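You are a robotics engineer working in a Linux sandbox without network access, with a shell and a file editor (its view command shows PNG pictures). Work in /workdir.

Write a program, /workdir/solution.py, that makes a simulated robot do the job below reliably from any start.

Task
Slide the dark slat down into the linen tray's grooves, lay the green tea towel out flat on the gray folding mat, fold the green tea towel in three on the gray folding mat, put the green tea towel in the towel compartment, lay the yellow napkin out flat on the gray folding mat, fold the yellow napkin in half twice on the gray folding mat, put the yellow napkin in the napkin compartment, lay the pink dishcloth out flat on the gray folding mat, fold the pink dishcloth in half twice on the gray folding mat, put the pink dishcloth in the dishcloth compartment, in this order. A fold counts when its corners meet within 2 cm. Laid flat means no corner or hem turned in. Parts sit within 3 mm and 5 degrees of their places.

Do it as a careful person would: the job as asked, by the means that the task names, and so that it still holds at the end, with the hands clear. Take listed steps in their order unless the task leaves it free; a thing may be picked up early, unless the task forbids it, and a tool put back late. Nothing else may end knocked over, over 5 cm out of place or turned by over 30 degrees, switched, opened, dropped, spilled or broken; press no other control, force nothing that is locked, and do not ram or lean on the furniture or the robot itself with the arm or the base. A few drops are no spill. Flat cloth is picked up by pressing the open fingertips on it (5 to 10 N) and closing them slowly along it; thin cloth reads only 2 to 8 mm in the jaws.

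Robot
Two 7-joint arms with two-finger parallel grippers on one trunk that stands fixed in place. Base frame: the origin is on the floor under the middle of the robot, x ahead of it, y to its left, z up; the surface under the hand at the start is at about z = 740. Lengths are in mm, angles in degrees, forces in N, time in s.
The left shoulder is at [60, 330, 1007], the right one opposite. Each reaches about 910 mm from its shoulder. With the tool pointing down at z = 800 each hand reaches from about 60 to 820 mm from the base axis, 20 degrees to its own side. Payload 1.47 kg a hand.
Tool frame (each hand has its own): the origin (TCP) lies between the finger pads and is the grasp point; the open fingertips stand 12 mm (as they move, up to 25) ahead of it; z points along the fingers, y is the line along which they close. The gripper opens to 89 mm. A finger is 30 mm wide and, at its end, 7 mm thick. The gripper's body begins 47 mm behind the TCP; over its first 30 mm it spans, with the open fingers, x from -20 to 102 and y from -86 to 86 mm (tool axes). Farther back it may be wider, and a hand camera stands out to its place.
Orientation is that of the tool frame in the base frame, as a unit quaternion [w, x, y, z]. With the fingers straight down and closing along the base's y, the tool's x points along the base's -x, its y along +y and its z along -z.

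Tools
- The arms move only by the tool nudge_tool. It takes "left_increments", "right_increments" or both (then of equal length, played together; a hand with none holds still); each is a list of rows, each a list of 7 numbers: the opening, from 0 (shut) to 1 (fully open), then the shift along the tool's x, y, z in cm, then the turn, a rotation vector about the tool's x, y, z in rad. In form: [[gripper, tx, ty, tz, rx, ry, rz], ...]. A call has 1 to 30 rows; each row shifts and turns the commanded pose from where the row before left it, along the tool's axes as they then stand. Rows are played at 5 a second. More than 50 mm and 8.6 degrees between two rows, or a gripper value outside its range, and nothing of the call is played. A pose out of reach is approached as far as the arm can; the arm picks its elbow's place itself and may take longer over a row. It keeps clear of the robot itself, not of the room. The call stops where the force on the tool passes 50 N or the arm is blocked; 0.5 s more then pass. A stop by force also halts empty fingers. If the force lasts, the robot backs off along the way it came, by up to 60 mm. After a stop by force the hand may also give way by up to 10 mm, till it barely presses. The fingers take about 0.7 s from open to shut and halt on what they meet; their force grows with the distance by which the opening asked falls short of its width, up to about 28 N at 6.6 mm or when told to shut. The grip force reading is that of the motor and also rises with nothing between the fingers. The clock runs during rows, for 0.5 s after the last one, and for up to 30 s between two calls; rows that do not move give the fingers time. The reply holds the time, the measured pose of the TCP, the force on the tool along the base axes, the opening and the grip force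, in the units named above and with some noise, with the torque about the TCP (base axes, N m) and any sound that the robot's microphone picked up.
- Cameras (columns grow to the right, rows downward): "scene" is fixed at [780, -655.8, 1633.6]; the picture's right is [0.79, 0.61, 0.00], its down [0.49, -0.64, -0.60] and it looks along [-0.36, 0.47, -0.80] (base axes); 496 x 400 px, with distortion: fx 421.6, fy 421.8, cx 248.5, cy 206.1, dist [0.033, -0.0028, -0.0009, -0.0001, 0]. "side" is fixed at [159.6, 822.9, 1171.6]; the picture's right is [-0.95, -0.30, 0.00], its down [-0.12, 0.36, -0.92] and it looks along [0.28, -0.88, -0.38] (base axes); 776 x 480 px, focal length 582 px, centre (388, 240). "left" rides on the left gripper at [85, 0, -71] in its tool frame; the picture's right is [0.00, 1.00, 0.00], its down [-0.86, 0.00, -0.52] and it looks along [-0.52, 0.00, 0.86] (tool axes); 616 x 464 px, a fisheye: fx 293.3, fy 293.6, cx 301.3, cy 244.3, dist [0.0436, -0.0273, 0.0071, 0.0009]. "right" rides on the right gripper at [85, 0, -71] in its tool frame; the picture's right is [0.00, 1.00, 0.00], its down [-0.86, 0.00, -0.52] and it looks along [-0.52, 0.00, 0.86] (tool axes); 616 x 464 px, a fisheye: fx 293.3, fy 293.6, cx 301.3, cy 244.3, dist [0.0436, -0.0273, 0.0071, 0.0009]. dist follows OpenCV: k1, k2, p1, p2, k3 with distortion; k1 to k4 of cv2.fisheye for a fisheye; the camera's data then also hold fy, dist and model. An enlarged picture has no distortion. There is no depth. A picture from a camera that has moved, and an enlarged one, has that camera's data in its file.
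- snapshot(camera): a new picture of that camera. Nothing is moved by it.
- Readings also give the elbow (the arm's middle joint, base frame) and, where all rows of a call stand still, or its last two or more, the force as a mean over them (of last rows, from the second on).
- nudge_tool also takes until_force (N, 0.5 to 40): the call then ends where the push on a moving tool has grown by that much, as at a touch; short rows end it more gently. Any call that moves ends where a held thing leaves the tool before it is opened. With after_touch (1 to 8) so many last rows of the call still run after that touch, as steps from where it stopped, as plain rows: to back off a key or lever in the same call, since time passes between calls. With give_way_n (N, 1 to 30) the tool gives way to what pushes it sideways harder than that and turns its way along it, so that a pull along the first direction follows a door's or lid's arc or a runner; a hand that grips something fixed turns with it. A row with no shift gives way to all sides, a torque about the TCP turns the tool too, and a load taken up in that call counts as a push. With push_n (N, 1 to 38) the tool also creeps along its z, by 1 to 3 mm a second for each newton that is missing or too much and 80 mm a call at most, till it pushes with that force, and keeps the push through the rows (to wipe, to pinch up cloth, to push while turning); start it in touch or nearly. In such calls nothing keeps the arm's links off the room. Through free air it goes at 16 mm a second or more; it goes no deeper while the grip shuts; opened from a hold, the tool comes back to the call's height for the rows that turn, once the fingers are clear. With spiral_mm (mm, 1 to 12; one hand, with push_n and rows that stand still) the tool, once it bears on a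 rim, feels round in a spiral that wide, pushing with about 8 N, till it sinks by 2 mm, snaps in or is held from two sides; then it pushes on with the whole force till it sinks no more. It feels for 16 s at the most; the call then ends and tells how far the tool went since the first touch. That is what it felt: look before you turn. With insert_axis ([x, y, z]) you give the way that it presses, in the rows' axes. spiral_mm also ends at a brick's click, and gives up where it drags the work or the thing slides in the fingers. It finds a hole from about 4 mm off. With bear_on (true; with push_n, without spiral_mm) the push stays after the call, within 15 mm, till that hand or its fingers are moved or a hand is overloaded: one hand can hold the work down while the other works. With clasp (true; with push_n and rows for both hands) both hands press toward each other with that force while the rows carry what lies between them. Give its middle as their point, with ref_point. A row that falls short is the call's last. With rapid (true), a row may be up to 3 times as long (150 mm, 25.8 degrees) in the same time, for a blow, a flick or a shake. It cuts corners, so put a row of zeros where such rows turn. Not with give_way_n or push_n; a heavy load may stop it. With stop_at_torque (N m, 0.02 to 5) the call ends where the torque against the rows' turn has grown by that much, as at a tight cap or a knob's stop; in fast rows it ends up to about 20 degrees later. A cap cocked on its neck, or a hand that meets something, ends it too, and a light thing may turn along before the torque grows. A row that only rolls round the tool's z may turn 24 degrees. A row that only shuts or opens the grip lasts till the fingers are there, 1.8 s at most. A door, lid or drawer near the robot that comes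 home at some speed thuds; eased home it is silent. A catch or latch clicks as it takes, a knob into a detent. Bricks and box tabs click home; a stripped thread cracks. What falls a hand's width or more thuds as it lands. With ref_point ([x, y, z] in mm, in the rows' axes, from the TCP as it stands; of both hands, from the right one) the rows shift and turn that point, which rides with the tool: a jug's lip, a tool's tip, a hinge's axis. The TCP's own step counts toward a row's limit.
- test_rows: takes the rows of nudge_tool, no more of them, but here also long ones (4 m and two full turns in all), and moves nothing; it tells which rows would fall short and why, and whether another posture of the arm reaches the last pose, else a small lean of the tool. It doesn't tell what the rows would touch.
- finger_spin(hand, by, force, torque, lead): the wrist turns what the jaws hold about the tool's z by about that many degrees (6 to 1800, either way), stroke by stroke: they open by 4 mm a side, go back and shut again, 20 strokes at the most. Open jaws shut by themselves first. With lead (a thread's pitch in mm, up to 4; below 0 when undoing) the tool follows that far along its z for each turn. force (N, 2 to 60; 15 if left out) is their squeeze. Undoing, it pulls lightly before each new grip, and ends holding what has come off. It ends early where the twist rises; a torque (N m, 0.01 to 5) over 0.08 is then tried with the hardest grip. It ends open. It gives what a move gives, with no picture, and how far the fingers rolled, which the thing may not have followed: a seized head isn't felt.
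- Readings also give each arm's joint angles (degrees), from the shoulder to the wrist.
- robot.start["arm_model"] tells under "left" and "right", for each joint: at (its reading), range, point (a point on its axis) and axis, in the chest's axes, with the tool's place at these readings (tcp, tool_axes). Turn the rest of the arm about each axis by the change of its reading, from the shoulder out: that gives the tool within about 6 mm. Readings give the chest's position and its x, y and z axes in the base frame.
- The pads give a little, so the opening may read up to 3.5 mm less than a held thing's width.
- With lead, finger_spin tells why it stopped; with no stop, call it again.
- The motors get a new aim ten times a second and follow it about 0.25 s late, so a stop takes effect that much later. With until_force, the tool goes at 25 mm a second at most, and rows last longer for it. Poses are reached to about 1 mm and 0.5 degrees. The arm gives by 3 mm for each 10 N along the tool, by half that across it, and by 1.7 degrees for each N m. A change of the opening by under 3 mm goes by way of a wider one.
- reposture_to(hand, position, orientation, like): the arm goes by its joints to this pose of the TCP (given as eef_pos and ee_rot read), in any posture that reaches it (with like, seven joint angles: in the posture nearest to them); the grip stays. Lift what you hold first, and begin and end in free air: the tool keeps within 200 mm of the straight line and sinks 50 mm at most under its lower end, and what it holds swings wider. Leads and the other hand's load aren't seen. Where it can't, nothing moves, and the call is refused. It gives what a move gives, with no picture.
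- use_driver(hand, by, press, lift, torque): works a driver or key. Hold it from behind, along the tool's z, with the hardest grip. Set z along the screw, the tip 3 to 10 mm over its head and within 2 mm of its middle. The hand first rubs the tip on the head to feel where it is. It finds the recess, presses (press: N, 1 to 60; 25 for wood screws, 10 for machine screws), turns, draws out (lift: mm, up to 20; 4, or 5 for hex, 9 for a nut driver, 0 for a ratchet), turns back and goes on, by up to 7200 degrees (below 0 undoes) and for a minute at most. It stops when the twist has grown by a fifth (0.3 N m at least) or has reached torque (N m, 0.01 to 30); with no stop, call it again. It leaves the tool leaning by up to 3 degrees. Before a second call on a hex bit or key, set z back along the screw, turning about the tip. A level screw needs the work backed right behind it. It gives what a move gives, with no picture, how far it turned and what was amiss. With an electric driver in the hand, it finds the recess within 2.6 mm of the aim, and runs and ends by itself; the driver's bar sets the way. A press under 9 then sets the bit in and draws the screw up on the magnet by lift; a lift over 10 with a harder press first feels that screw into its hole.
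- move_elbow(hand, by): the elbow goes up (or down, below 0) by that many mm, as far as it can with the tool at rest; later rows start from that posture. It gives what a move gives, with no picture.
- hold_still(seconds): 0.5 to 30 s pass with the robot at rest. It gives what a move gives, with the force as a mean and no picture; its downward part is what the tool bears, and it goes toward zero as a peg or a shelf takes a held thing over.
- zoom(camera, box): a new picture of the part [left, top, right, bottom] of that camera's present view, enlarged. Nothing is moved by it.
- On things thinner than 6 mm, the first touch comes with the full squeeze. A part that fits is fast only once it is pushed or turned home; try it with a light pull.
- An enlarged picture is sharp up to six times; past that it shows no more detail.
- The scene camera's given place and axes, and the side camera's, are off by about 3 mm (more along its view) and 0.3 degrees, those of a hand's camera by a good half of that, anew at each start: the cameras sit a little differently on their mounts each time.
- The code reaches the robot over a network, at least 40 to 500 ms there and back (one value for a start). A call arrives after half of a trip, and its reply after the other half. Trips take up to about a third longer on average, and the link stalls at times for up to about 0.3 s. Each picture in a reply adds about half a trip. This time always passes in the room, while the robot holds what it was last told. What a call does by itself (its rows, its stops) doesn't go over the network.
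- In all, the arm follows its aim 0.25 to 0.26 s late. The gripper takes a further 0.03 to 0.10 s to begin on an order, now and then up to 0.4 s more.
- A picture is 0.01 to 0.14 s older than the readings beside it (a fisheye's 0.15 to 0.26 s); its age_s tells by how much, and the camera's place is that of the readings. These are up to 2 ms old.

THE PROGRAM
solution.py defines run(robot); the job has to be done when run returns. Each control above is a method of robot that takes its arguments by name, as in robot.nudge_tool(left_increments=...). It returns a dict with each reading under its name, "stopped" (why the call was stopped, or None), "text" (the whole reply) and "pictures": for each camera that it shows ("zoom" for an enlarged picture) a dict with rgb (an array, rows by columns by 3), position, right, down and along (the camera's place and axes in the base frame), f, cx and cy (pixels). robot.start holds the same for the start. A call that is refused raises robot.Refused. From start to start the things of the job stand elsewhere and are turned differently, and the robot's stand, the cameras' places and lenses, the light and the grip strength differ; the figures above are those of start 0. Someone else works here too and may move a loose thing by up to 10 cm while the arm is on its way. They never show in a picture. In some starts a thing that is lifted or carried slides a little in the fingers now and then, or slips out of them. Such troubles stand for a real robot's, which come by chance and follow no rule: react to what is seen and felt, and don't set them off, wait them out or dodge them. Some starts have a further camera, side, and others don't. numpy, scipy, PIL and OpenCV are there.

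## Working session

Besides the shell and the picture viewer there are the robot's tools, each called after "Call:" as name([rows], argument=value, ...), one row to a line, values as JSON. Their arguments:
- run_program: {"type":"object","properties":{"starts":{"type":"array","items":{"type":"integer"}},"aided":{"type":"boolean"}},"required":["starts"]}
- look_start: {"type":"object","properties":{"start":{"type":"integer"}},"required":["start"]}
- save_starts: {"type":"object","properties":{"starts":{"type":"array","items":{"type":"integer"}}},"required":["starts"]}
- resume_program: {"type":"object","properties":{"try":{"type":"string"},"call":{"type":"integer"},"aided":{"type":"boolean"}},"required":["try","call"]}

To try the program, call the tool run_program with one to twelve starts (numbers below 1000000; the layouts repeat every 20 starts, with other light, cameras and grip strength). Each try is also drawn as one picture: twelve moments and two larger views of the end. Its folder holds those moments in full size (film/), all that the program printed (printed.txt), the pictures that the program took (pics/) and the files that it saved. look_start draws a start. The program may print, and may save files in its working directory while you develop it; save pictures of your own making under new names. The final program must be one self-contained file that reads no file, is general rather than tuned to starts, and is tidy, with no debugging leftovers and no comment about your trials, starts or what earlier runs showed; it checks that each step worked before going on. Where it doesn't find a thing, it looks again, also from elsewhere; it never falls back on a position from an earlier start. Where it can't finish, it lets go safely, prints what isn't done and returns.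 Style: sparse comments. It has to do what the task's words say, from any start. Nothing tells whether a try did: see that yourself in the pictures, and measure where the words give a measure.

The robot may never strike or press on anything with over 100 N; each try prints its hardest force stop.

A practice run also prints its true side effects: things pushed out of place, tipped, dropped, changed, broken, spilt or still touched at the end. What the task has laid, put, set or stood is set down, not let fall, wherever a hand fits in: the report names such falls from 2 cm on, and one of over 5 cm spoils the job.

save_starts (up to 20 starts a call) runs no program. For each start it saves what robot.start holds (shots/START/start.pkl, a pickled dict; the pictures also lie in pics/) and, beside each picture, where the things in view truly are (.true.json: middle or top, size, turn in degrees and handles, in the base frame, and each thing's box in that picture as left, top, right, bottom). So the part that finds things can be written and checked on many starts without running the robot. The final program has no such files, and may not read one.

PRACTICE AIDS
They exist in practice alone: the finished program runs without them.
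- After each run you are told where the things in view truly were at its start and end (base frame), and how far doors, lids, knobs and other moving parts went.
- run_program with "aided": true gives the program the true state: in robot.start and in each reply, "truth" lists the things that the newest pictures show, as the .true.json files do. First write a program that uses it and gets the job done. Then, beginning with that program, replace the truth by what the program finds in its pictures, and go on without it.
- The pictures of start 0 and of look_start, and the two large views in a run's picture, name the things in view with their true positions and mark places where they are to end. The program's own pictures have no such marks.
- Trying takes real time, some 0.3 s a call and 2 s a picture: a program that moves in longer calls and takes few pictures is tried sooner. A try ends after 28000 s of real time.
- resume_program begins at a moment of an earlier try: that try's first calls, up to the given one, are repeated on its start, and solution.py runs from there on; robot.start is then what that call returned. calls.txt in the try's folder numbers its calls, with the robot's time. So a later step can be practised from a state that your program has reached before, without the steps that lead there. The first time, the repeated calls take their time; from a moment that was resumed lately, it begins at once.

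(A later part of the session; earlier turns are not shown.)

```bash
cd /workdir; for s in 41 42 43 44 45 46 47 48 49 50 51 52; do echo "== $s"; grep -E "^(SAVE|EXCESS|STATE .* [0-9] |SETBACK|MATSTOW)" runs/048_start$s/log.txt | sed -e 's/^SAVE //' -e 's/EXCESS/\n   EX/' -e 's/STATE [a-z]* /ST /' | cut -c1-90 | tr '\n' '|' | sed 's/|   EX/\n   EX/g'; echo; done
```

```text
== 41
0 drag|1 0.5 0 diag|2 0.7 180 hem|3 0.5 0 diag|4 drag|5 0.5 0 diag|6 1.2 180 hem|7 1.0 0 hem|8 wipe 43|ST 0 229|9 crease|
   EX 1 [ 6.4 10.6 15.  16.9] seams 531.0 492.0 slack 0|ST 1 247|10 crease|
   EX 2 [134.2 130.  103.9 139.8] seams 892.0 869.0 slack 0|
   EX 1 [  3.8  -0.3 234.3 270.1] seams 892.0 869.0 slack 0|11 1.9 180 hem|12 1.6 0 hem|13 1.7 180 hem|14 wipe 44|15 wipe 56|16 wipe 52|17 2.0 180 over|18 drag|
== 42
0 drag|1 0.5 0 diag|2 0.8 180 hem|3 0.4 0 diag|4 drag|5 0.6 180 hem|6 1.5 0 hem|ST 0 183|7 crease|
   EX 1 [15.6  7.8 -8.1  8.4] seams 422.0 330.0 slack 0|8 crease|9 drag|10 0.8 180 hem|11 1.9 0 hem|12 wipe 65|13 wipe 45|14 1.4 180 hem|15 wipe 43|16 1.2 0 hem|ST 0 387|17 crease|
   EX 1 [8.2 2.8 6.9 6. ] seams 466.0 376.0 slack 1|ST 1 410|
== 43
0 drag|1 0.6 0 diag|2 1.5 179 hem|3 1.2 0 hem|4 1.8 179 hem|5 1.0 0 hem|6 1.3 0 over|7 drag|8 0.6 0 diag|9 1.9 179 hem|10 0.5 0 diag|11 1.7 179 hem|12 1.4 0 hem|13 wipe 47|14 wipe 44|15 2.0 179 hem|16 wipe 49|
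== 44
0 drag|1 0.5 0 diag|2 1.5 179 hem|3 1.4 0 hem|ST 0 107|4 crease|
   EX 1 [18.8  7.2  1.   9.6] seams 461.0 443.0 slack 0|5 crease|6 1.9 179 hem|SETBACK stopped in row 4 (left hand): the force on the tool passed its limit at 50 N (the |7 2.1 0 hem|8 1.4 179 hem|9 wipe 53|10 wipe 48|11 2.1 179 over|12 1.8 0 hem|13 1.9 179 hem|ST 0 321|14 crease|
   EX 1 [ 6.6  6.7 -0.7  2.9] seams 514.0 474.0 slack 1|ST 1 339|15 edge 64|
   EX 2 [ -0.9  -5.9  -6.2 -18.6] seams 622.0 427.0 slack 0|
   EX 1 [-130.9 -135.9  123.8  111.4] seams 622.0 427.0 slack 1|16 drag|17 0.6 0 diag|
== 45
0 drag|1 1.1 0 hem|2 1.9 180 hem|3 2.0 0 hem|ST 0 112|4 crease|
   EX 1 [27.8 -7.2 11.2  5.1] seams 2.0 0.0 slack 0|5 2.0 180 hem|6 1.9 0 hem|7 drag|8 drag|9 0.9 180 hem|10 1.7 0 hem|11 1.7 0 hem|ST 0 318|12 crease|
   EX 1 [ 2.5 -1.1  5.2 16.7] seams 0.0 0.0 slack 1|13 1.3 180 hem|14 2.0 180 hem|ST 0 385|15 crease|
   EX 1 [-13.5 -12.5   5.8   6. ] seams 0.0 0.0 slack 2|ST 1 405|
== 46
0 drag|1 1.3 180 hem|2 0.6 0 diag|3 1.0 180 hem|4 wipe 84|ST 0 109|5 crease|
   EX 1 [3.7 3.7 2.6 3.4] seams 0.0 0.0 slack 0|ST 1 138|6 edge 48|7 iron|
   EX 2 [-0.6  7.5 21.1 15.5] seams 40.0 40.0 slack 0|
   EX 1 [  -0.6    7.5 -105.9 -111.5] seams 40.0 40.0 slack 0|8 drag|9 0.7 180 hem|SETBACK a hand could not get to its place|10 0.7 180 hem|SETBACK stopped in row 6 (right hand): the held thing left the tool; the commanded pose is|11 drag|12 0.7 0 hem|13 0.8 180 hem|14 1.5 0 hem|15 1.8 180 hem|16 wipe 48|17 1.6 0 hem|ST 0 392|18 crease|
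   EX 1 [-13.5   2.9   3.1   8.2] seams 44.0 1.0 slack 0|
== 47
0 drag|1 1.3 180 hem|2 1.8 0 hem|ST 0 96|3 crease|
   EX 1 [-10.  -11.4  -0.7   8.9] seams 89.0 74.0 slack 0|ST 1 117|4 edge 48|5 iron|
   EX 2 [-20.3  19.6  50.7  60.8] seams 295.0 269.0 slack 0|
   EX 1 [-20.3  19.6 -81.5 -71.5] seams 295.0 269.0 slack 0|6 drag|SETBACK the cloth slipped out|7 0.7 180 hem|8 drag|9 0.6 0 diag|10 1.1 180 hem|11 1.0 0 hem|12 wipe 54|13 1.3 180 hem|14 1.7 0 hem|15 wipe 45|16 1.7 180 hem|17 wipe 45|
== 48
0 drag|1 0.6 0 diag|2 0.6 0 diag|3 0.9 180 hem|4 1.3 0 hem|5 wipe 50|ST 0 135|6 crease|
   EX 1 [2.8 2.4 4.2 0.5] seams 0.0 0.0 slack 0|ST 1 155|7 edge 48|8 iron|
   EX 2 [ 2.8  5.4  3.1 22.8] seams 17.0 0.0 slack 0|
   EX 1 [   2.8    5.4 -124.  -104.4] seams 17.0 0.0 slack 0|9 drag|10 2.1 180 hem|11 1.2 0 hem|12 wipe 63|13 2.2 180 hem|SETBACK stopped in row 6 (right hand): the force on the tool passed its limit at 50 N (the|14 1.8 0 hem|15 wipe 49|ST 0 322|16 crease|
   EX 1 [1.9 2.7 3.5 2.6] seams 0.0 0.0 slack 0|ST 1 346|17 edge 48|18 iron|
   EX 2 [-0.1  3.2 12.2 18.8] seams 0.0 0.0 slack 1|
   EX 1 [-1.000e-01  3.200e+00 -1.151e+02 -1.086e+02] seams 0.0 0.0 slack 0|19 drag|
== 49
0 drag|1 0.7 0 diag|2 1.9 180 hem|ST 0 81|3 crease|
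   EX 1 [-0.2  0.8  1.5  9. ] seams 0.0 0.0 slack 0|ST 1 98|4 edge 48|5 iron|
   EX 2 [ 2.9  4.5  5.4 11.4] seams 0.0 0.0 slack 0|ST 2 133|6 edge 52|
   EX 2 [ -8.  -16.5   5.6   2.7] seams 0.0 0.0 slack 0|MATSTOW False|7 edge 52|
   EX 2 [-31.5  -5.2   3.9   8. ] seams 5.0 5.0 slack 0|MATSTOW False|8 edge 52|
   EX 3 [-16.  -17.1   9.6  -8. ] seams 0.0 0.0 slack 0|
   EX 2 [-16.  -17.1   9.6  -8. ] seams 0.0 0.0 slack 0|9 drag|10 1.9 0 hem|11 1.4 180 hem|12 wipe 46|ST 0 289|13 crease|
   EX 1 [ 1.2 -0.6  4.6  8.6] seams 0.0 0.0 slack 0|ST 1 308|14 edge 48|15 iron|
   EX 2 [ 6.1  2.8  4.4 14.3] seams 0.0 0.0 slack 0|
   EX 1 [   6.1    2.8 -125.9 -116. ] seams 0.0 0.0 slack 0|16 drag|17 0.7 0 diag|18 0.6 180 hem|
== 50
0 drag|1 0.6 0 diag|2 0.5 180 hem|3 1.0 0 hem|4 1.7 0 hem|5 wipe 62|6 wipe 51|7 2.1 180 hem|8 2.2 0 hem|ST 0 190|9 crease|
   EX 1 [2.4 2.4 4.7 2. ] seams 0.0 0.0 slack 0|ST 1 210|10 edge 48|11 iron|
   EX 2 [ 0.8  4.  12.7 14.4] seams 0.0 0.0 slack 0|
   EX 1 [   0.8    4.  -114.3 -112.6] seams 0.0 0.0 slack 0|12 drag|13 0.7 0 hem|14 1.9 180 hem|ST 0 315|15 crease|
   EX 1 [-1.1  2.   2.7  2.3] seams 4.0 1.0 slack 0|ST 1 333|16 edge 48|17 iron|
   EX 2 [ 3.8  5.2  7.1 12.7] seams 4.0 4.0 slack 1|ST 2 366|18 edge 52|
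   EX 2 [-2.3 -1.6 11.2  5. ] seams 0.0 0.0 slack 1|MATSTOW True|19 edge 52|
   EX 2 [-13.8  -2.6   3.3  13.3] seams 34.0 28.0 slack 1|MATSTOW False|20 edge 52|
   EX 3 [-6.2 -8.3 10.2  4.5] seams 0.0 0.0 slack 0|ST 3 449|21 STOWED|
== 51
0 drag|1 1.8 180 hem|ST 0 56|2 crease|
   EX 1 [  8.8 -13.5  -1.2   6.8] seams 0.0 0.0 slack 0|3 2.0 180 hem|4 2.0 0 hem|ST 0 126|5 crease|
   EX 1 [  7.1 -17.    3.7   4.5] seams 0.0 0.0 slack 1|6 1.9 180 hem|SETBACK stopped in row 4 (right hand): the force on the tool passed its limit at 50 N (the|7 0.6 0 diag|8 drag|9 0.5 0 diag|10 0.7 0 hem|11 1.9 180 hem|12 2.1 0 hem|13 2.0 180 hem|ST 0 348|14 crease|
   EX 1 [12.4 -1.8  1.5 13.8] seams 0.0 0.0 slack 2|15 1.6 180 hem|16 1.7 0 hem|
== 52
0 drag|1 0.6 0 diag|2 0.3 180 hem|3 1.5 0 hem|4 1.8 0 hem|5 1.5 0 hem|6 1.1 180 hem|7 wipe 45|ST 0 176|8 crease|
   EX 1 [-12.3 -11.4  -0.9   3.5] seams 1.0 1.0 slack 0|ST 1 196|9 edge 48|10 iron|
   EX 2 [ -0.4 -12.6   1.3   9.9] seams 0.0 0.0 slack 0|ST 2 227|11 edge 52|
   EX 2 [ -3.7 -11.    6.2   1.1] seams 0.0 0.0 slack 0|MATSTOW True|12 edge 52|
   EX 2 [-5.1 -8.2  8.2  1.8] seams 10.0 0.0 slack 0|MATSTOW True|13 edge 52|
   EX 3 [-19.4   2.8   5.    6.9] seams 0.0 0.0 slack 0|
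   EX 2 [-19.4   2.8   5.    6.9] seams 0.0 0.0 slack 0|14 drag|15 drag|16 0.5 0 diag|17 drag|18 drag|
```

```bash
cd /workdir/runs; for s in 45 46 47 48 49 50 51 52; do ls 048_start$s/near*; done | tr '\n' ' '; cat ../dev/mont2.py; H=0.75 python3 ../dev/mont2.py 4 480 048_start45/near05* 048_start45/near13* 048_start45/near16* 048_start46/near06* 048_start46/near19* 048_start47/near04* 048_start48/near07* 048_start49/near04* 048_start51/near03* 048_start51/near06* 048_start51/near15* 048_start52/near09*
```

```text
048_start45/near05_fold.jpg 048_start45/near13_fold.jpg 048_start45/near16_fold.jpg 048_start46/near06_fold.jpg 048_start46/near07_fold.jpg 048_start46/near08_fold.jpg 048_start46/near19_fold.jpg 048_start47/near04_fold.jpg 048_start47/near05_fold.jpg 048_start47/near06_fold.jpg 048_start48/near07_fold.jpg 048_start48/near08_fold.jpg 048_start48/near09_fold.jpg 048_start48/near17_fold.jpg 048_start48/near18_fold.jpg 048_start48/near19_fold.jpg 048_start49/near04_fold.jpg 048_start49/near05_fold.jpg 048_start49/near06_fold.jpg 048_start49/near07_fold.jpg 048_start49/near08_fold.jpg 048_start49/near09_fold.jpg 048_start49/near14_fold.jpg 048_start49/near15_fold.jpg 048_start49/near16_fold.jpg 048_start50/near10_fold.jpg 048_start50/near11_fold.jpg 048_start50/near12_fold.jpg 048_start50/near16_fold.jpg 048_start50/near17_fold.jpg 048_start50/near18_fold.jpg 048_start50/near19_fold.jpg 048_start50/near20_fold.jpg 048_start50/near22_end.jpg 048_start51/near03_fold.jpg 048_start51/near06_fold.jpg 048_start51/near15_fold.jpg 048_start52/near09_fold.jpg 048_start52/near10_fold.jpg 048_start52/near11_fold.jpg 048_start52/near12_fold.jpg 048_start52/near13_fold.jpg 048_start52/near14_fold.jpg import sys,cv2,numpy as np,os,re
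cols,w=int(sys.argv[1]),int(sys.argv[2]); ims=[]
for f in sys.argv[3:]:
    im=cv2.imread(f).astype(float); im=np.clip(im*(215/np.percentile(im.max(2),92)),0,255).astype(np.uint8)
    s=w/max(im.shape[:2]); im=cv2.resize(im,None,fx=s,fy=s,interpolation=cv2.INTER_AREA if s<1 else cv2.INTER_CUBIC)
    h=int(w*float(os.environ.get('H',1))); c=np.zeros((h,w,3),np.uint8); o=max((im.shape[0]-h)//2,0); im=im[o:o+h]; c[:im.shape[0],:im.shape[1]]=im
    cv2.putText(c,re.sub(r'.*start','',f)[:-4],(4,16),0,0.55,(0,0,255),2); ims.append(c)
while len(ims)%cols: ims.append(ims[0]*0)
cv2.imwrite('/tmp/o.png',np.vstack([np.hstack(ims[i:i+cols]) for i in range(0,len(ims),cols)]))
```

View /tmp/o.png

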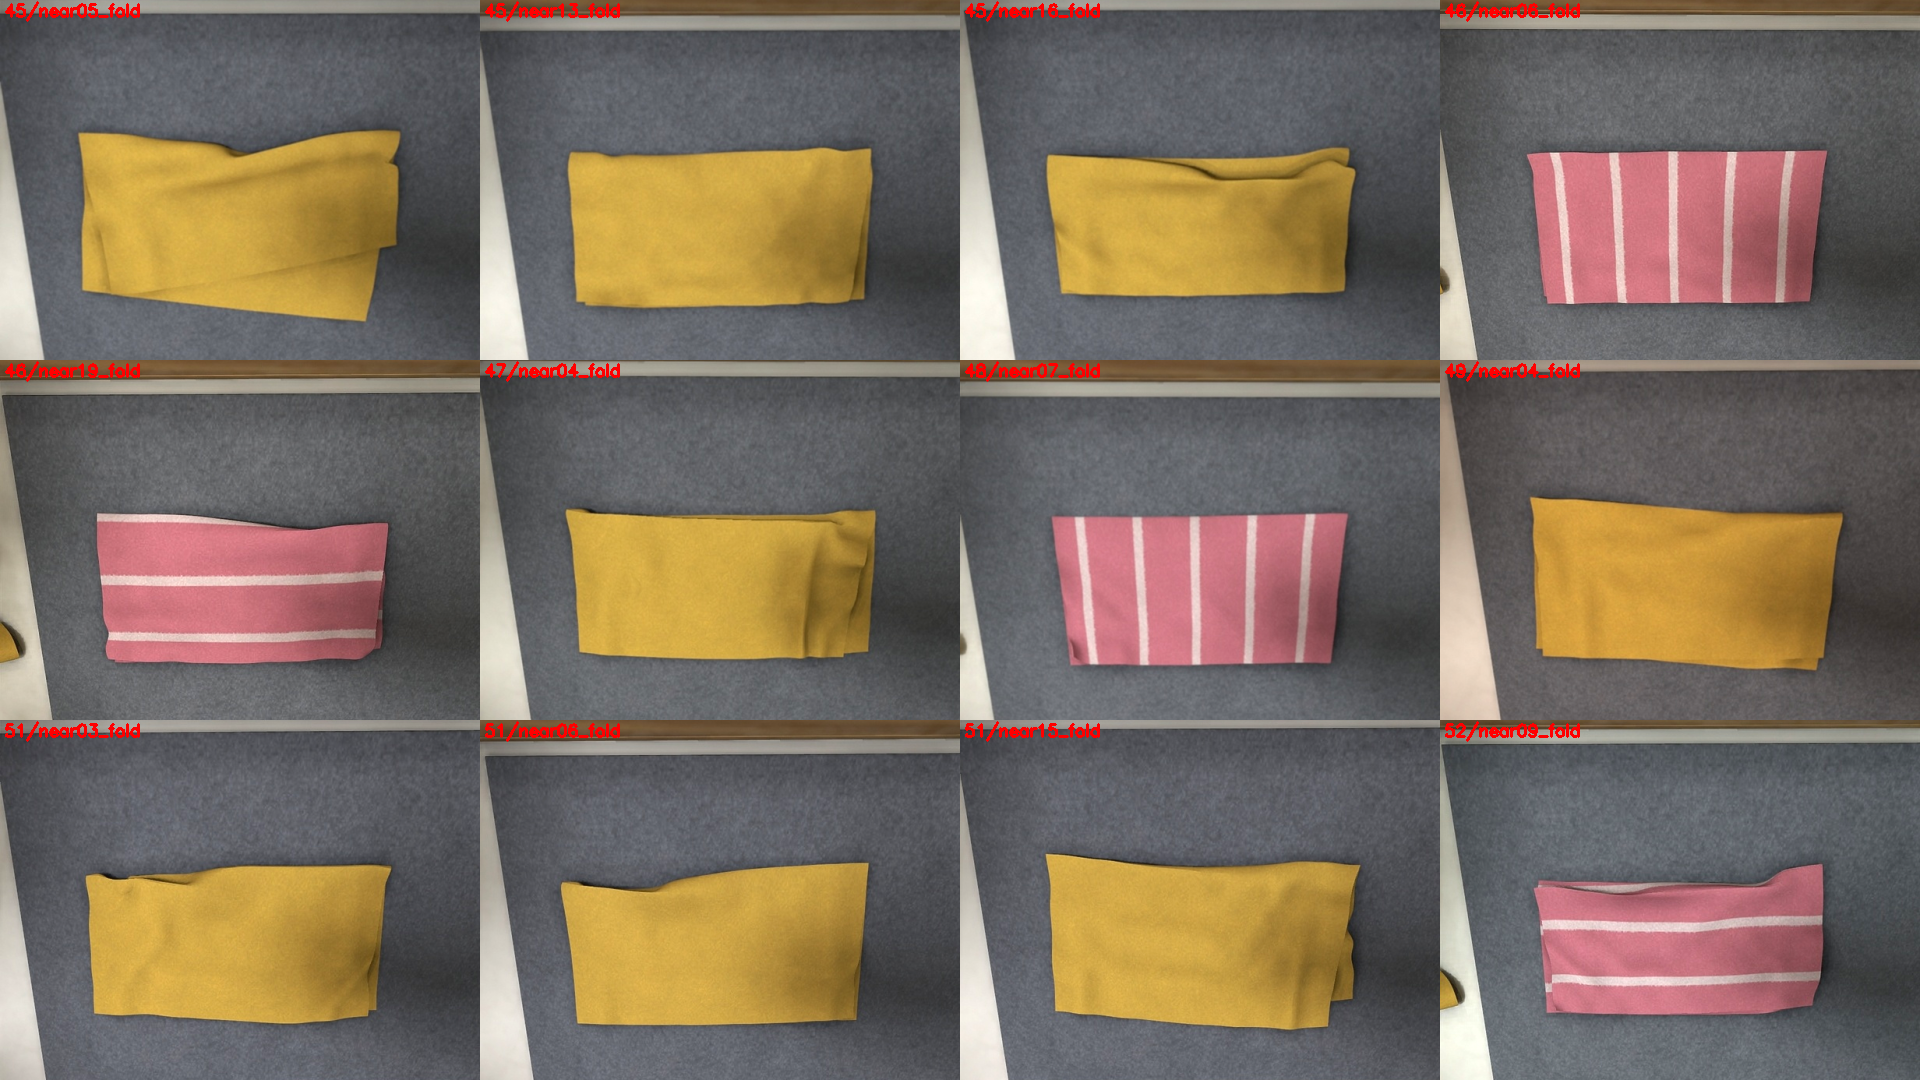

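```bash
cd /workdir/runs; H=1 python3 ../dev/mont2.py 6 320 048_start46/near0[78]* 048_start47/near0[56]* 048_start48/near0[89]* 048_start48/near1[89]* 048_start49/near0[56]* 048_start49/near1[56]* 048_start50/near1[12]* 048_start50/near1[78]* 048_start52/near1[01]*; cp /tmp/o.png /tmp/o1.png;  H=1 python3 ../dev/mont2.py 4 400 048_start49/near0[6789]* 048_start50/near1[89]* 048_start50/near2* 048_start52/near1[1234]*
```

```text
(no output)
```

View /tmp/o1.png

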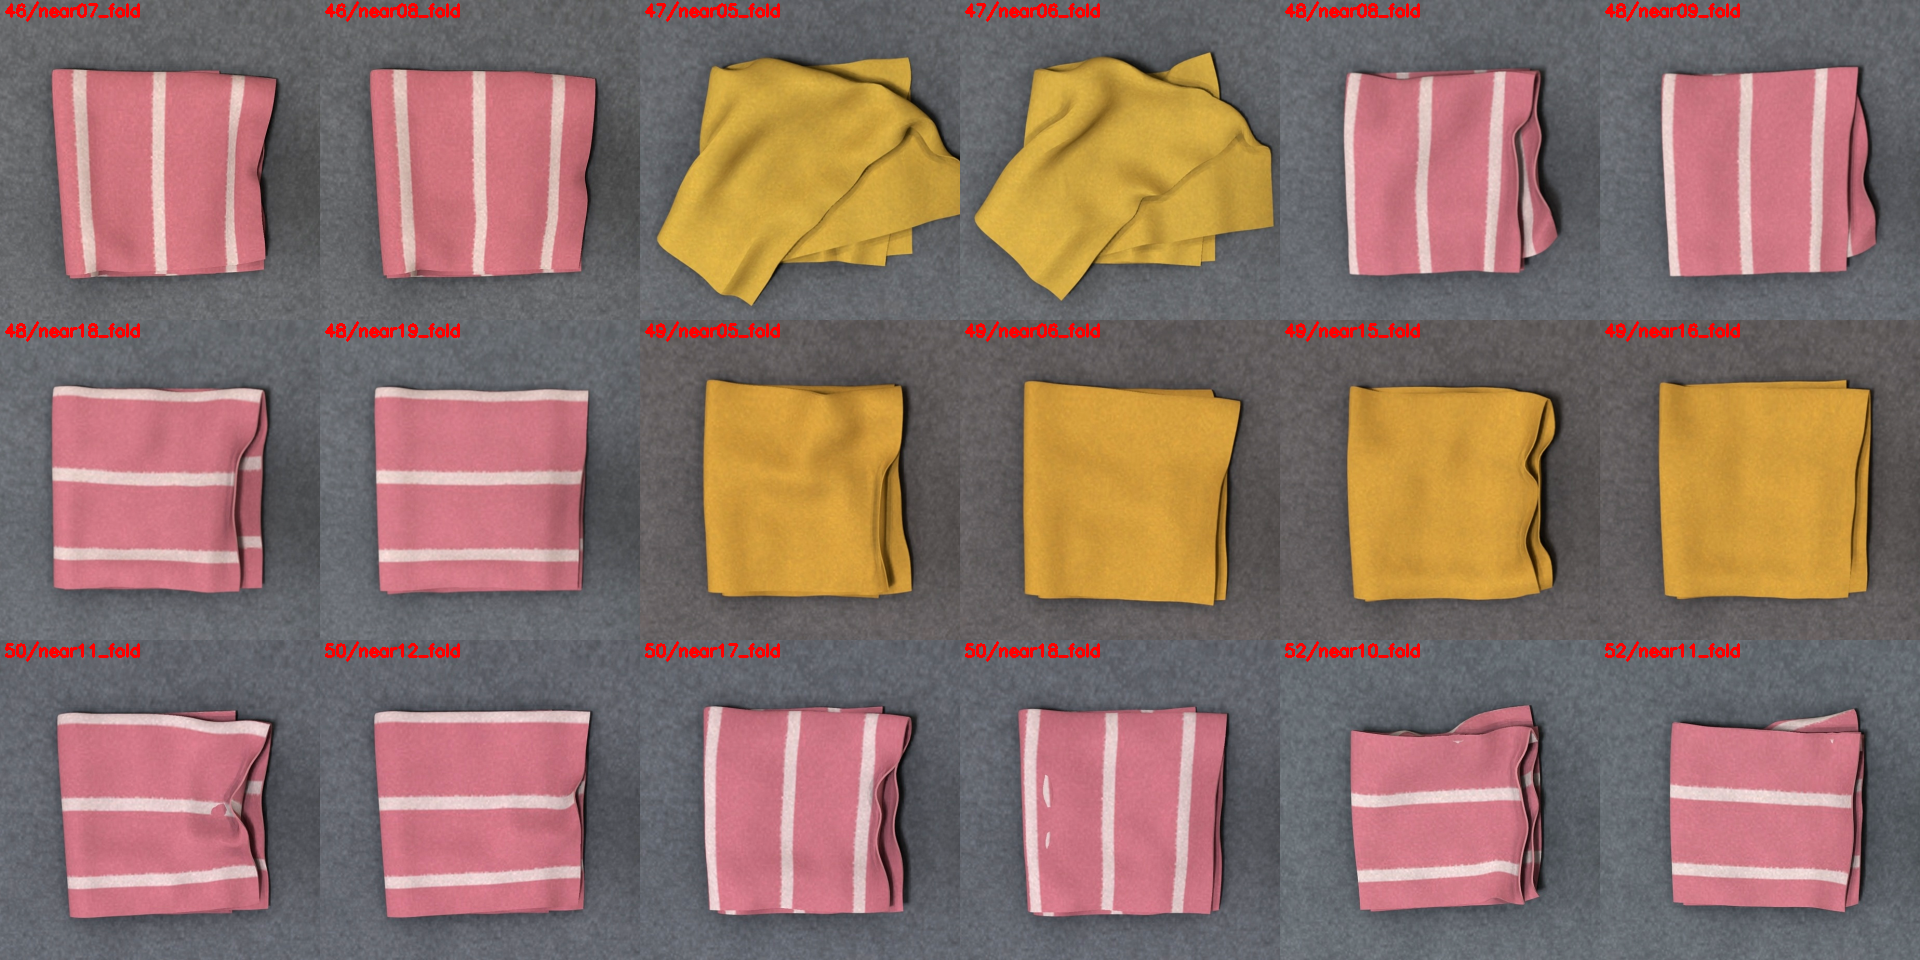

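View /tmp/o.png

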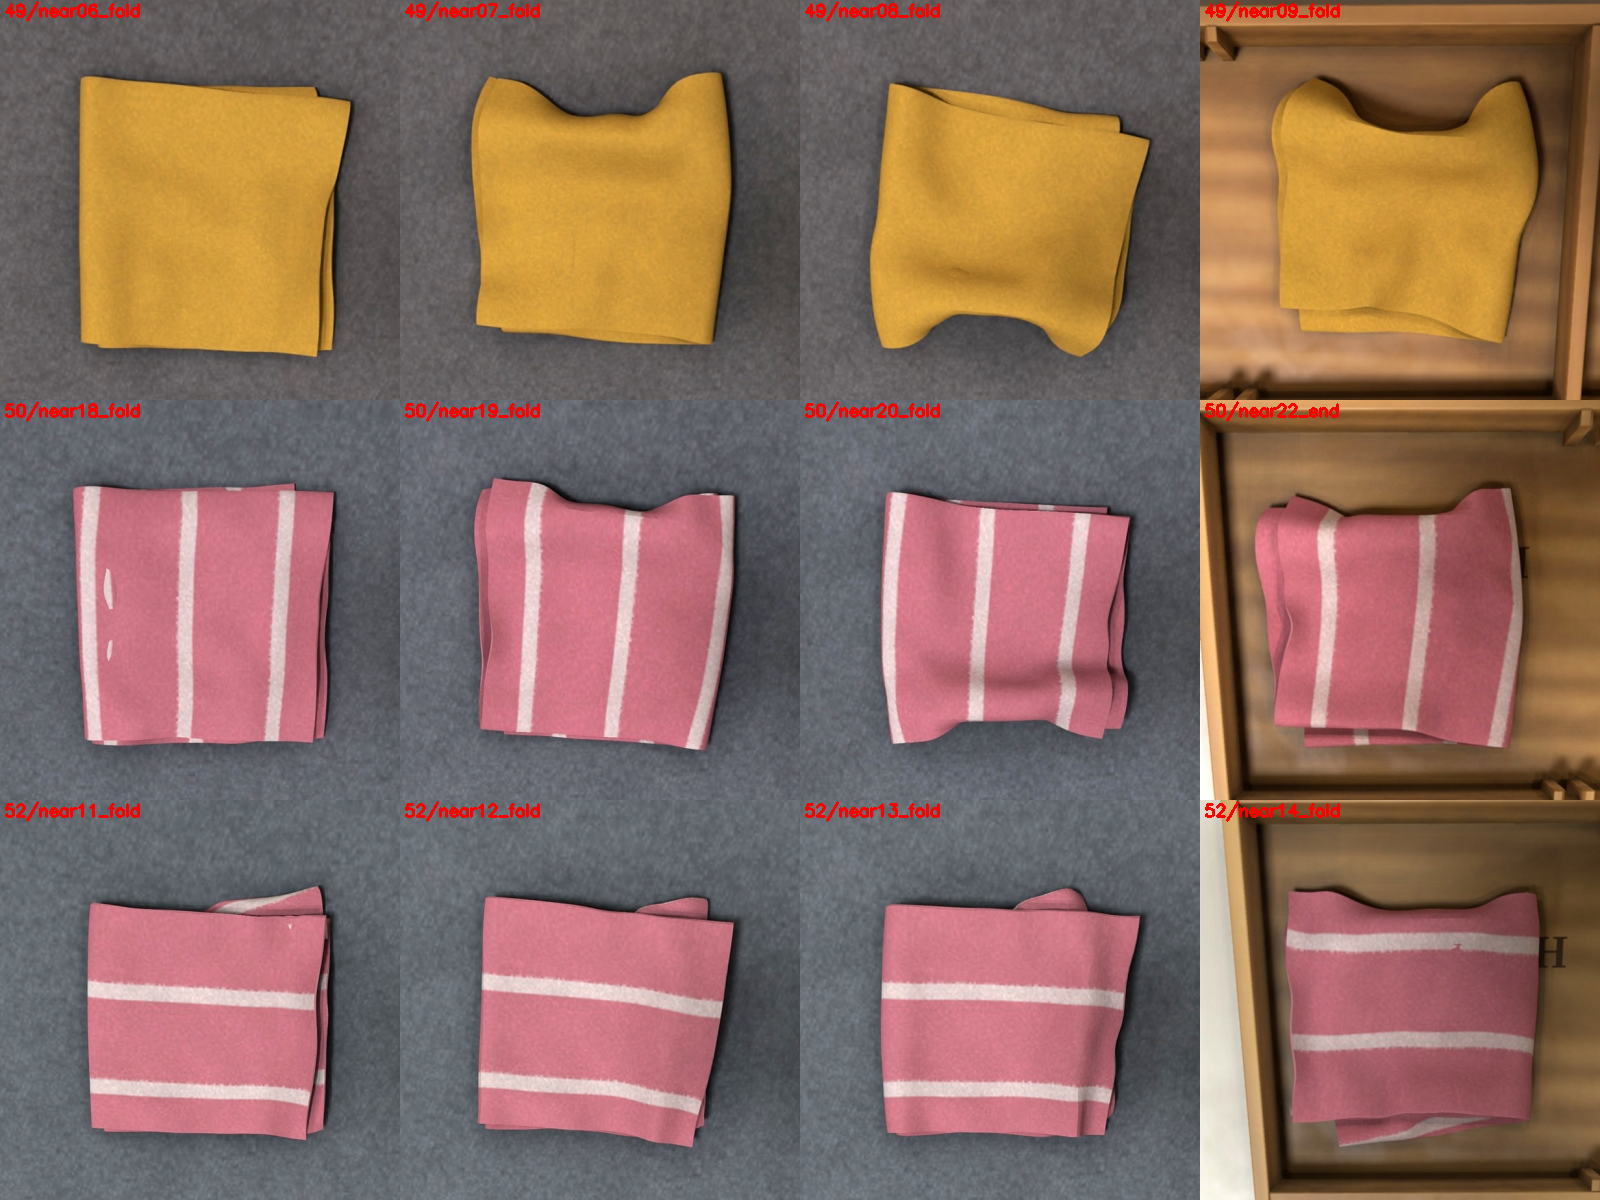

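```bash
cd /workdir/runs; for a in "49 6" "50 18" "52 11" "52 13" "47 4"; do set -- $a; echo "== $a"; grep -A14 "^SAVE $2 " 048_start$1/log.txt | grep -v TRAY | sed 's/ q \[[^]]*\]//g' | cut -c1-170; done; grep -n "roll_out" -B12 ../dev_045/p7_cloth.py | tail -30
```

```text
== 49 6
SAVE 6 edge 52
  135.1 n5 r [335, -82, 835, -92, 6, 0, 57] err [1.4, -0.1, -0.8, 0.1] F [0.8, -0.7, -0.1] w 57.2 
  137.1 n7 r [335, -82, 745, -92, 6, 0, 57] err [0.9, 0.2, -0.7, -0.1] F [0.2, -0.2, -0.2] w 57.2 
  138.3 n3 r [335, -82, 743, -92, 6, 0, 57] err [0.7, 0.3, 0.5, -0.1] F [0.0, -1.3, 2.8] w 57.6 
PRESS [('right', np.float64(2.8))]
  141.6 n11 r [365, -83, 753, -92, 6, 0, 0] err [0.7, -0.1, 0.2, -0.0] F [0.0, 0.1, 0.4] w 4.5 
PINCH [('right', 4.5)]
  147.8 n28 r [295, -40, 889, -270, 0, 0, 0] err [1.1, 0.2, -0.3, -0.0] F [0.8, -0.2, -0.3] w 3.9 
  150.8 n12 r [420, -40, 758, -270, 22, 0, 0] err [1.7, 1.1, 0.4, 0.0] F [-0.6, -0.4, 0.4] w 3.9 
  152.0 n3 r [432, -40, 763, -270, 22, 0, 26] err [2.0, 0.6, 0.5, 0.0] F [-0.4, 0.1, 0.5] w 26.1 
  153.4 n4 r [448, -40, 833, -270, 22, 0, 26] err [0.7, -0.6, -0.4, -0.1] F [0.1, 0.1, 0.2] w 26.1 
  155.2 n6 r [329, -40, 1040, -180, 12, 0, 89] err [1.3, -0.7, 0.6, 0.1] F [0.5, 0.0, 0.5] w 88.2 | l [400, 290, 980, 180, 0, 0, 24] err [-0.3, -0.5, 0.1, 0.0] F [-0.5, -
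LOOK yellow area 16401.0 True [122. 136. 114. 133.] misfit 13.5 [6. 4. 4. 2.] [406. -34.] yaw -2
EXCESS 2 [ -8.  -16.5   5.6   2.7] seams 0.0 0.0 slack 0
== 50 18
SAVE 18 edge 52
  368.2 n5 r [400, -370, 980, -180, 0, 0, 89] err [-3.1, -2.4, 0.5, -0.1] F [0.4, -0.7, -0.7] w 88.3 
  370.3 n6 l [352, -99, 835, 91, 6, 0, 57] err [-1.5, -3.2, -0.9, -0.1] F [-0.2, -1.0, 0.3] w 57.2 
  372.3 n7 l [352, -99, 745, 91, 6, 0, 57] err [-0.6, -0.7, 1.7, 0.0] F [0.3, 0.1, -0.1] w 57.2 
  373.5 n3 l [352, -99, 743, 91, 6, 0, 57] err [-0.7, -1.0, 1.5, 0.0] F [-0.2, 0.2, 0.0] w 57.2 
  374.7 n3 l [352, -99, 741, 91, 6, 0, 57] err [-0.5, -1.0, 2.6, 0.0] F [-0.1, 1.3, 2.8] w 57.2 
PRESS [('left', np.float64(2.8))]
  377.4 n11 l [381, -98, 751, 91, 6, 0, 0] err [-0.4, -0.3, 2.2, 0.2] F [-0.1, 0.1, 0.5] w 7.6 
PINCH [('left', 7.6)]
  383.6 n28 l [297, -40, 886, 270, 0, 0, 0] err [-0.5, 1.2, 1.1, -0.2] F [0.0, 0.4, -0.7] w 6.1 
  386.6 n12 l [421, -40, 758, 270, 22, 0, 0] err [-0.6, -1.0, 1.9, 0.2] F [-0.4, 0.4, 0.0] w 5.7 
  387.8 n3 l [433, -40, 763, 270, 22, 0, 26] err [-0.0, -1.3, 1.8, 0.2] F [0.4, 1.1, 0.4] w 26.2 
  389.2 n4 l [449, -40, 833, 270, 22, 0, 26] err [-0.7, -0.3, 1.0, 0.1] F [-0.8, 0.7, -0.1] w 26.2 
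  392.0 n7 r [331, -40, 1040, -180, 12, 0, 89] err [-2.3, -2.2, -1.4, -0.3] F [-0.6, 0.3, -0.3] w 88.3 | l [400, 290, 980, 180, 0, 0, 26] err [2.5, 1.0, 0.4, 0.1] F [0.5,
  394.4 n0 l [402, 291, 980, 180, 0, 0, 26] err [0.2, -0.0, 0.3, 0.1] F [-0.4, -1.1, -0.7] w 26.2 STOP reposture // 
== 52 11
SAVE 11 edge 52
  229.7 n5 r [400, -370, 980, -180, 0, 0, 89] err [-1.9, -1.7, 2.5, -0.2] F [-0.1, 0.1, -0.1] w 88.6 
  231.6 n7 l [390, -118, 835, 181, 0, 6, 57] err [-1.5, -1.7, -3.3, -0.2] F [0.0, -0.6, -0.4] w 57.3 
  233.6 n7 l [390, -118, 745, 181, 0, 6, 57] err [-0.4, -0.6, -1.5, -0.3] F [-0.3, 0.6, 2.2] w 57.3 
PRESS [('left', np.float64(2.2))]
  236.3 n11 l [389, -88, 755, 181, 0, 6, 0] err [0.2, 0.5, -2.1, -0.2] F [0.3, -0.0, 0.2] w 5.3 
PINCH [('left', 5.3)]
  238.5 n8 l [401, 66, 888, 180, 0, 0, 0] err [-0.1, 0.4, -0.7, 0.2] F [0.0, 0.2, 0.0] w 5.3 
  241.4 n12 l [401, -58, 758, 180, 0, -22, 0] err [-0.3, -0.2, -1.2, -0.4] F [-0.1, -0.4, 0.4] w 5.3 
  243.1 n3 l [401, -71, 763, 180, 0, -22, 26] err [-0.5, 0.0, -1.9, -0.4] F [-0.5, -1.2, 0.4] w 26.0 
  244.4 n4 l [401, -87, 833, 180, 0, -22, 26] err [-0.9, 0.9, -2.3, -0.4] F [-0.2, -0.5, -0.9] w 26.0 
  247.2 n7 r [331, -38, 1040, -180, 12, 0, 89] err [0.9, -2.7, 0.1, -0.1] F [-0.2, 0.4, 0.5] w 88.6 | l [400, 290, 980, 180, 0, 0, 26] err [-0.5, -0.6, 1.0, -0.2] F [-0.2
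LOOK pink area 15777.0 True [123. 133. 116. 128.] misfit 8.1 [4. 8. 2. 2.] [400. -43.] yaw -7
EXCESS 2 [ -3.7 -11.    6.2   1.1] seams 0.0 0.0 slack 0
== 52 13
SAVE 13 edge 52
  270.4 n5 r [400, -370, 980, -180, 0, 0, 89] err [-2.7, -0.8, 1.2, -0.3] F [0.0, 0.1, 0.5] w 88.6 
  272.2 n6 l [362, -38, 835, 269, 6, 0, 57] err [-0.8, 0.2, -1.2, 0.3] F [0.6, 0.2, -0.3] w 57.2 
  274.2 n7 l [362, -38, 745, 269, 6, 0, 57] err [-0.9, 1.3, -0.5, -0.0] F [-0.1, -0.1, -0.3] w 57.2 
  275.4 n3 l [362, -38, 743, 269, 6, 0, 57] err [-0.7, 1.1, 0.7, -0.2] F [-0.4, 1.0, 2.8] w 57.4 
PRESS [('left', np.float64(2.8))]
  278.1 n11 l [392, -38, 753, 269, 6, 0, 0] err [-0.4, 0.8, -1.8, -0.1] F [-0.3, -0.1, -0.3] w 7.9 
PINCH [('left', 7.9)]
  284.3 n28 l [548, 133, 875, 90, 0, 0, 0] err [0.8, 0.5, -0.7, 0.2] F [0.7, -0.2, 0.3] w 5.8 
  287.0 n11 l [666, 133, 758, 90, 22, 0, 0] err [0.1, 1.3, -0.4, -0.2] F [-0.4, 0.1, 0.1] w 5.8 
  288.2 n3 l [678, 133, 763, 90, 22, 0, 26] err [-0.5, 0.5, -0.5, -0.1] F [-0.2, 0.0, 0.3] w 25.3 
  289.7 n4 l [694, 133, 833, 90, 22, 0, 26] err [-0.7, 0.0, -1.2, -0.1] F [-0.3, 0.2, 0.4] w 25.3 
  291.6 n6 l [582, 133, 1040, 180, 12, 0, 89] err [-1.4, -1.7, -0.7, -0.1] F [0.6, 1.2, 0.1] w 88.7 | r [400, -370, 980, -180, 0, 0, 89] err [-2.1, -0.3, 2.1, -0.2] F [0.
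  293.4 n0 l [582, 133, 1040, 180, 12, 0, 89] err [-0.5, -0.5, 0.3, -0.1] F [0.0, 0.1, 0.8] w 88.7 STOP reposture // 
LOOK pink area 15736.0 True [108. 132. 130. 134.] misfit 14.3 [ 3.  2.  2. 14.] [646. 148.] yaw -1
== 47 4
SAVE 4 edge 48
  119.0 n4 r [388, 100, 834, -182, 0, -4, 53] err [2.7, 1.5, -0.9, -0.1] F [1.6, 0.2, 0.8] w 52.8 
  121.0 n7 r [388, 100, 744, -182, 0, -4, 53] err [0.4, 1.9, -0.6, -0.0] F [-0.8, 0.2, 3.8] w 52.8 
PRESS [('right', np.float64(3.8))]
  123.9 n11 r [387, 72, 753, -182, 0, -4, 0] err [0.4, 0.1, -3.5, 0.1] F [0.1, -0.4, 0.1] w 10.1 
PINCH [('right', 10.1)]
  128.1 n18 r [388, -107, 756, -177, 0, 0, 0] err [1.1, 2.7, -3.8, -0.2] F [0.0, -0.3, -0.1] w 10.1 
  130.6 n8 r [390, -151, 835, -177, 0, 0, 24] err [-0.2, -0.2, -3.6, 0.1] F [0.4, 0.2, -0.2] w 24.1 
  132.2 n5 r [318, -107, 1040, -180, 12, 0, 89] err [-1.5, -1.6, -6.1, 0.0] F [0.3, 0.4, 0.0] w 88.3 | l [400, 290, 980, 180, 0, 0, 24] err [0.8, -1.5, 0.2, 0.0] F [0.4, 
LOOK yellow area 21695.0 True [211. 112. 172. 150.] misfit 52.5 [19. 10.  1. 53.] [389. -73.] yaw 18
SAVE 5 iron
  134.2 n4 l [400, 290, 980, 180, 0, 0, 24] err [0.7, -1.4, 0.2, 0.0] F [0.2, -0.3, 0.1] w 24.1 | r [403, -92, 833, -146, 1, -1, 0] err [3.7, 1.2, -1.3, -0.2] F [0.4, -0.
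  135.4 n2 r [403, -92, 755, -146, 1, -1, 0] err [1.3, -0.2, -0.3, -0.3] F [-0.6, -0.4, -1.0] w 0.1 
  136.9 n4 r [403, -92, 746, -146, 1, -1, 0] err [1.0, 1.2, 1.2, -0.3] F [-0.0, 0.2, -0.0] w 0.1 
435-            way, wall, layers, lean = box.yaw + 90, box.size[1] / 2, 3, 35
436-        else:
437-            way, wall, layers, lean = box.yaw, box.size[0] / 2, 4, 22
438-        hold, hang = self.take_edge(shape, hand, layers, (box.xy, way))
439-        ahead, top = heading(way), RIM_Z + hang + 25
440-        at = lambda along, z, lean=0.0: hold.poses(box.xy + ahead * along, z, way, lean=lean * ahead)
441-        start, end = -wall - WALL - 8, (hang - self.BITE) / 2 + 6
442-        self.rig.go(track(*self.peel(hold, hang, top), at(start, top)), rest=1)
443-        self.fingers.check(hold.hands)
444-        self.place = box.xy
445-        self.rig.go(track(at(start, top - 48), at(start + 0.65 * hang, RIM_Z + 0.6 * hang - 10),
446-                          at(end - 30, RIM_Z + 14, lean / 2), at(end, TRAY_FLOOR + 12, lean)), step=25, rest=1)
447:        self.fingers.roll_out([hand], way, 26, 12)
```

```bash
cd /workdir/runs; cat ../dev/tops.py; python3 ../dev/tops.py 048 200 41 42 43 44
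```

```text
import sys,glob,cv2,numpy as np
# usage: tops.py run width starts...
run,w=sys.argv[1],int(sys.argv[2]); rows=[]
for s in sys.argv[3:]:
    fs=sorted(glob.glob(f'/workdir/runs/{run}_start{s}/top*.jpg'))
    ims=[cv2.imread(f) for f in fs]; ims=[cv2.resize(i[10:400],(w,int(w*390/680)),interpolation=cv2.INTER_AREA) for i in ims]
    if ims: cv2.putText(ims[0],s,(5,ims[0].shape[0]-8),0,0.7,(0,0,255),2); rows+=[np.hstack(ims[k:k+1900//w]) for k in range(0,len(ims),1900//w)]
W=max(r.shape[1] for r in rows)
cv2.imwrite('/tmp/o.png',np.vstack([np.pad(r,((0,2),(0,W-r.shape[1]),(0,0))) for r in rows]))
```

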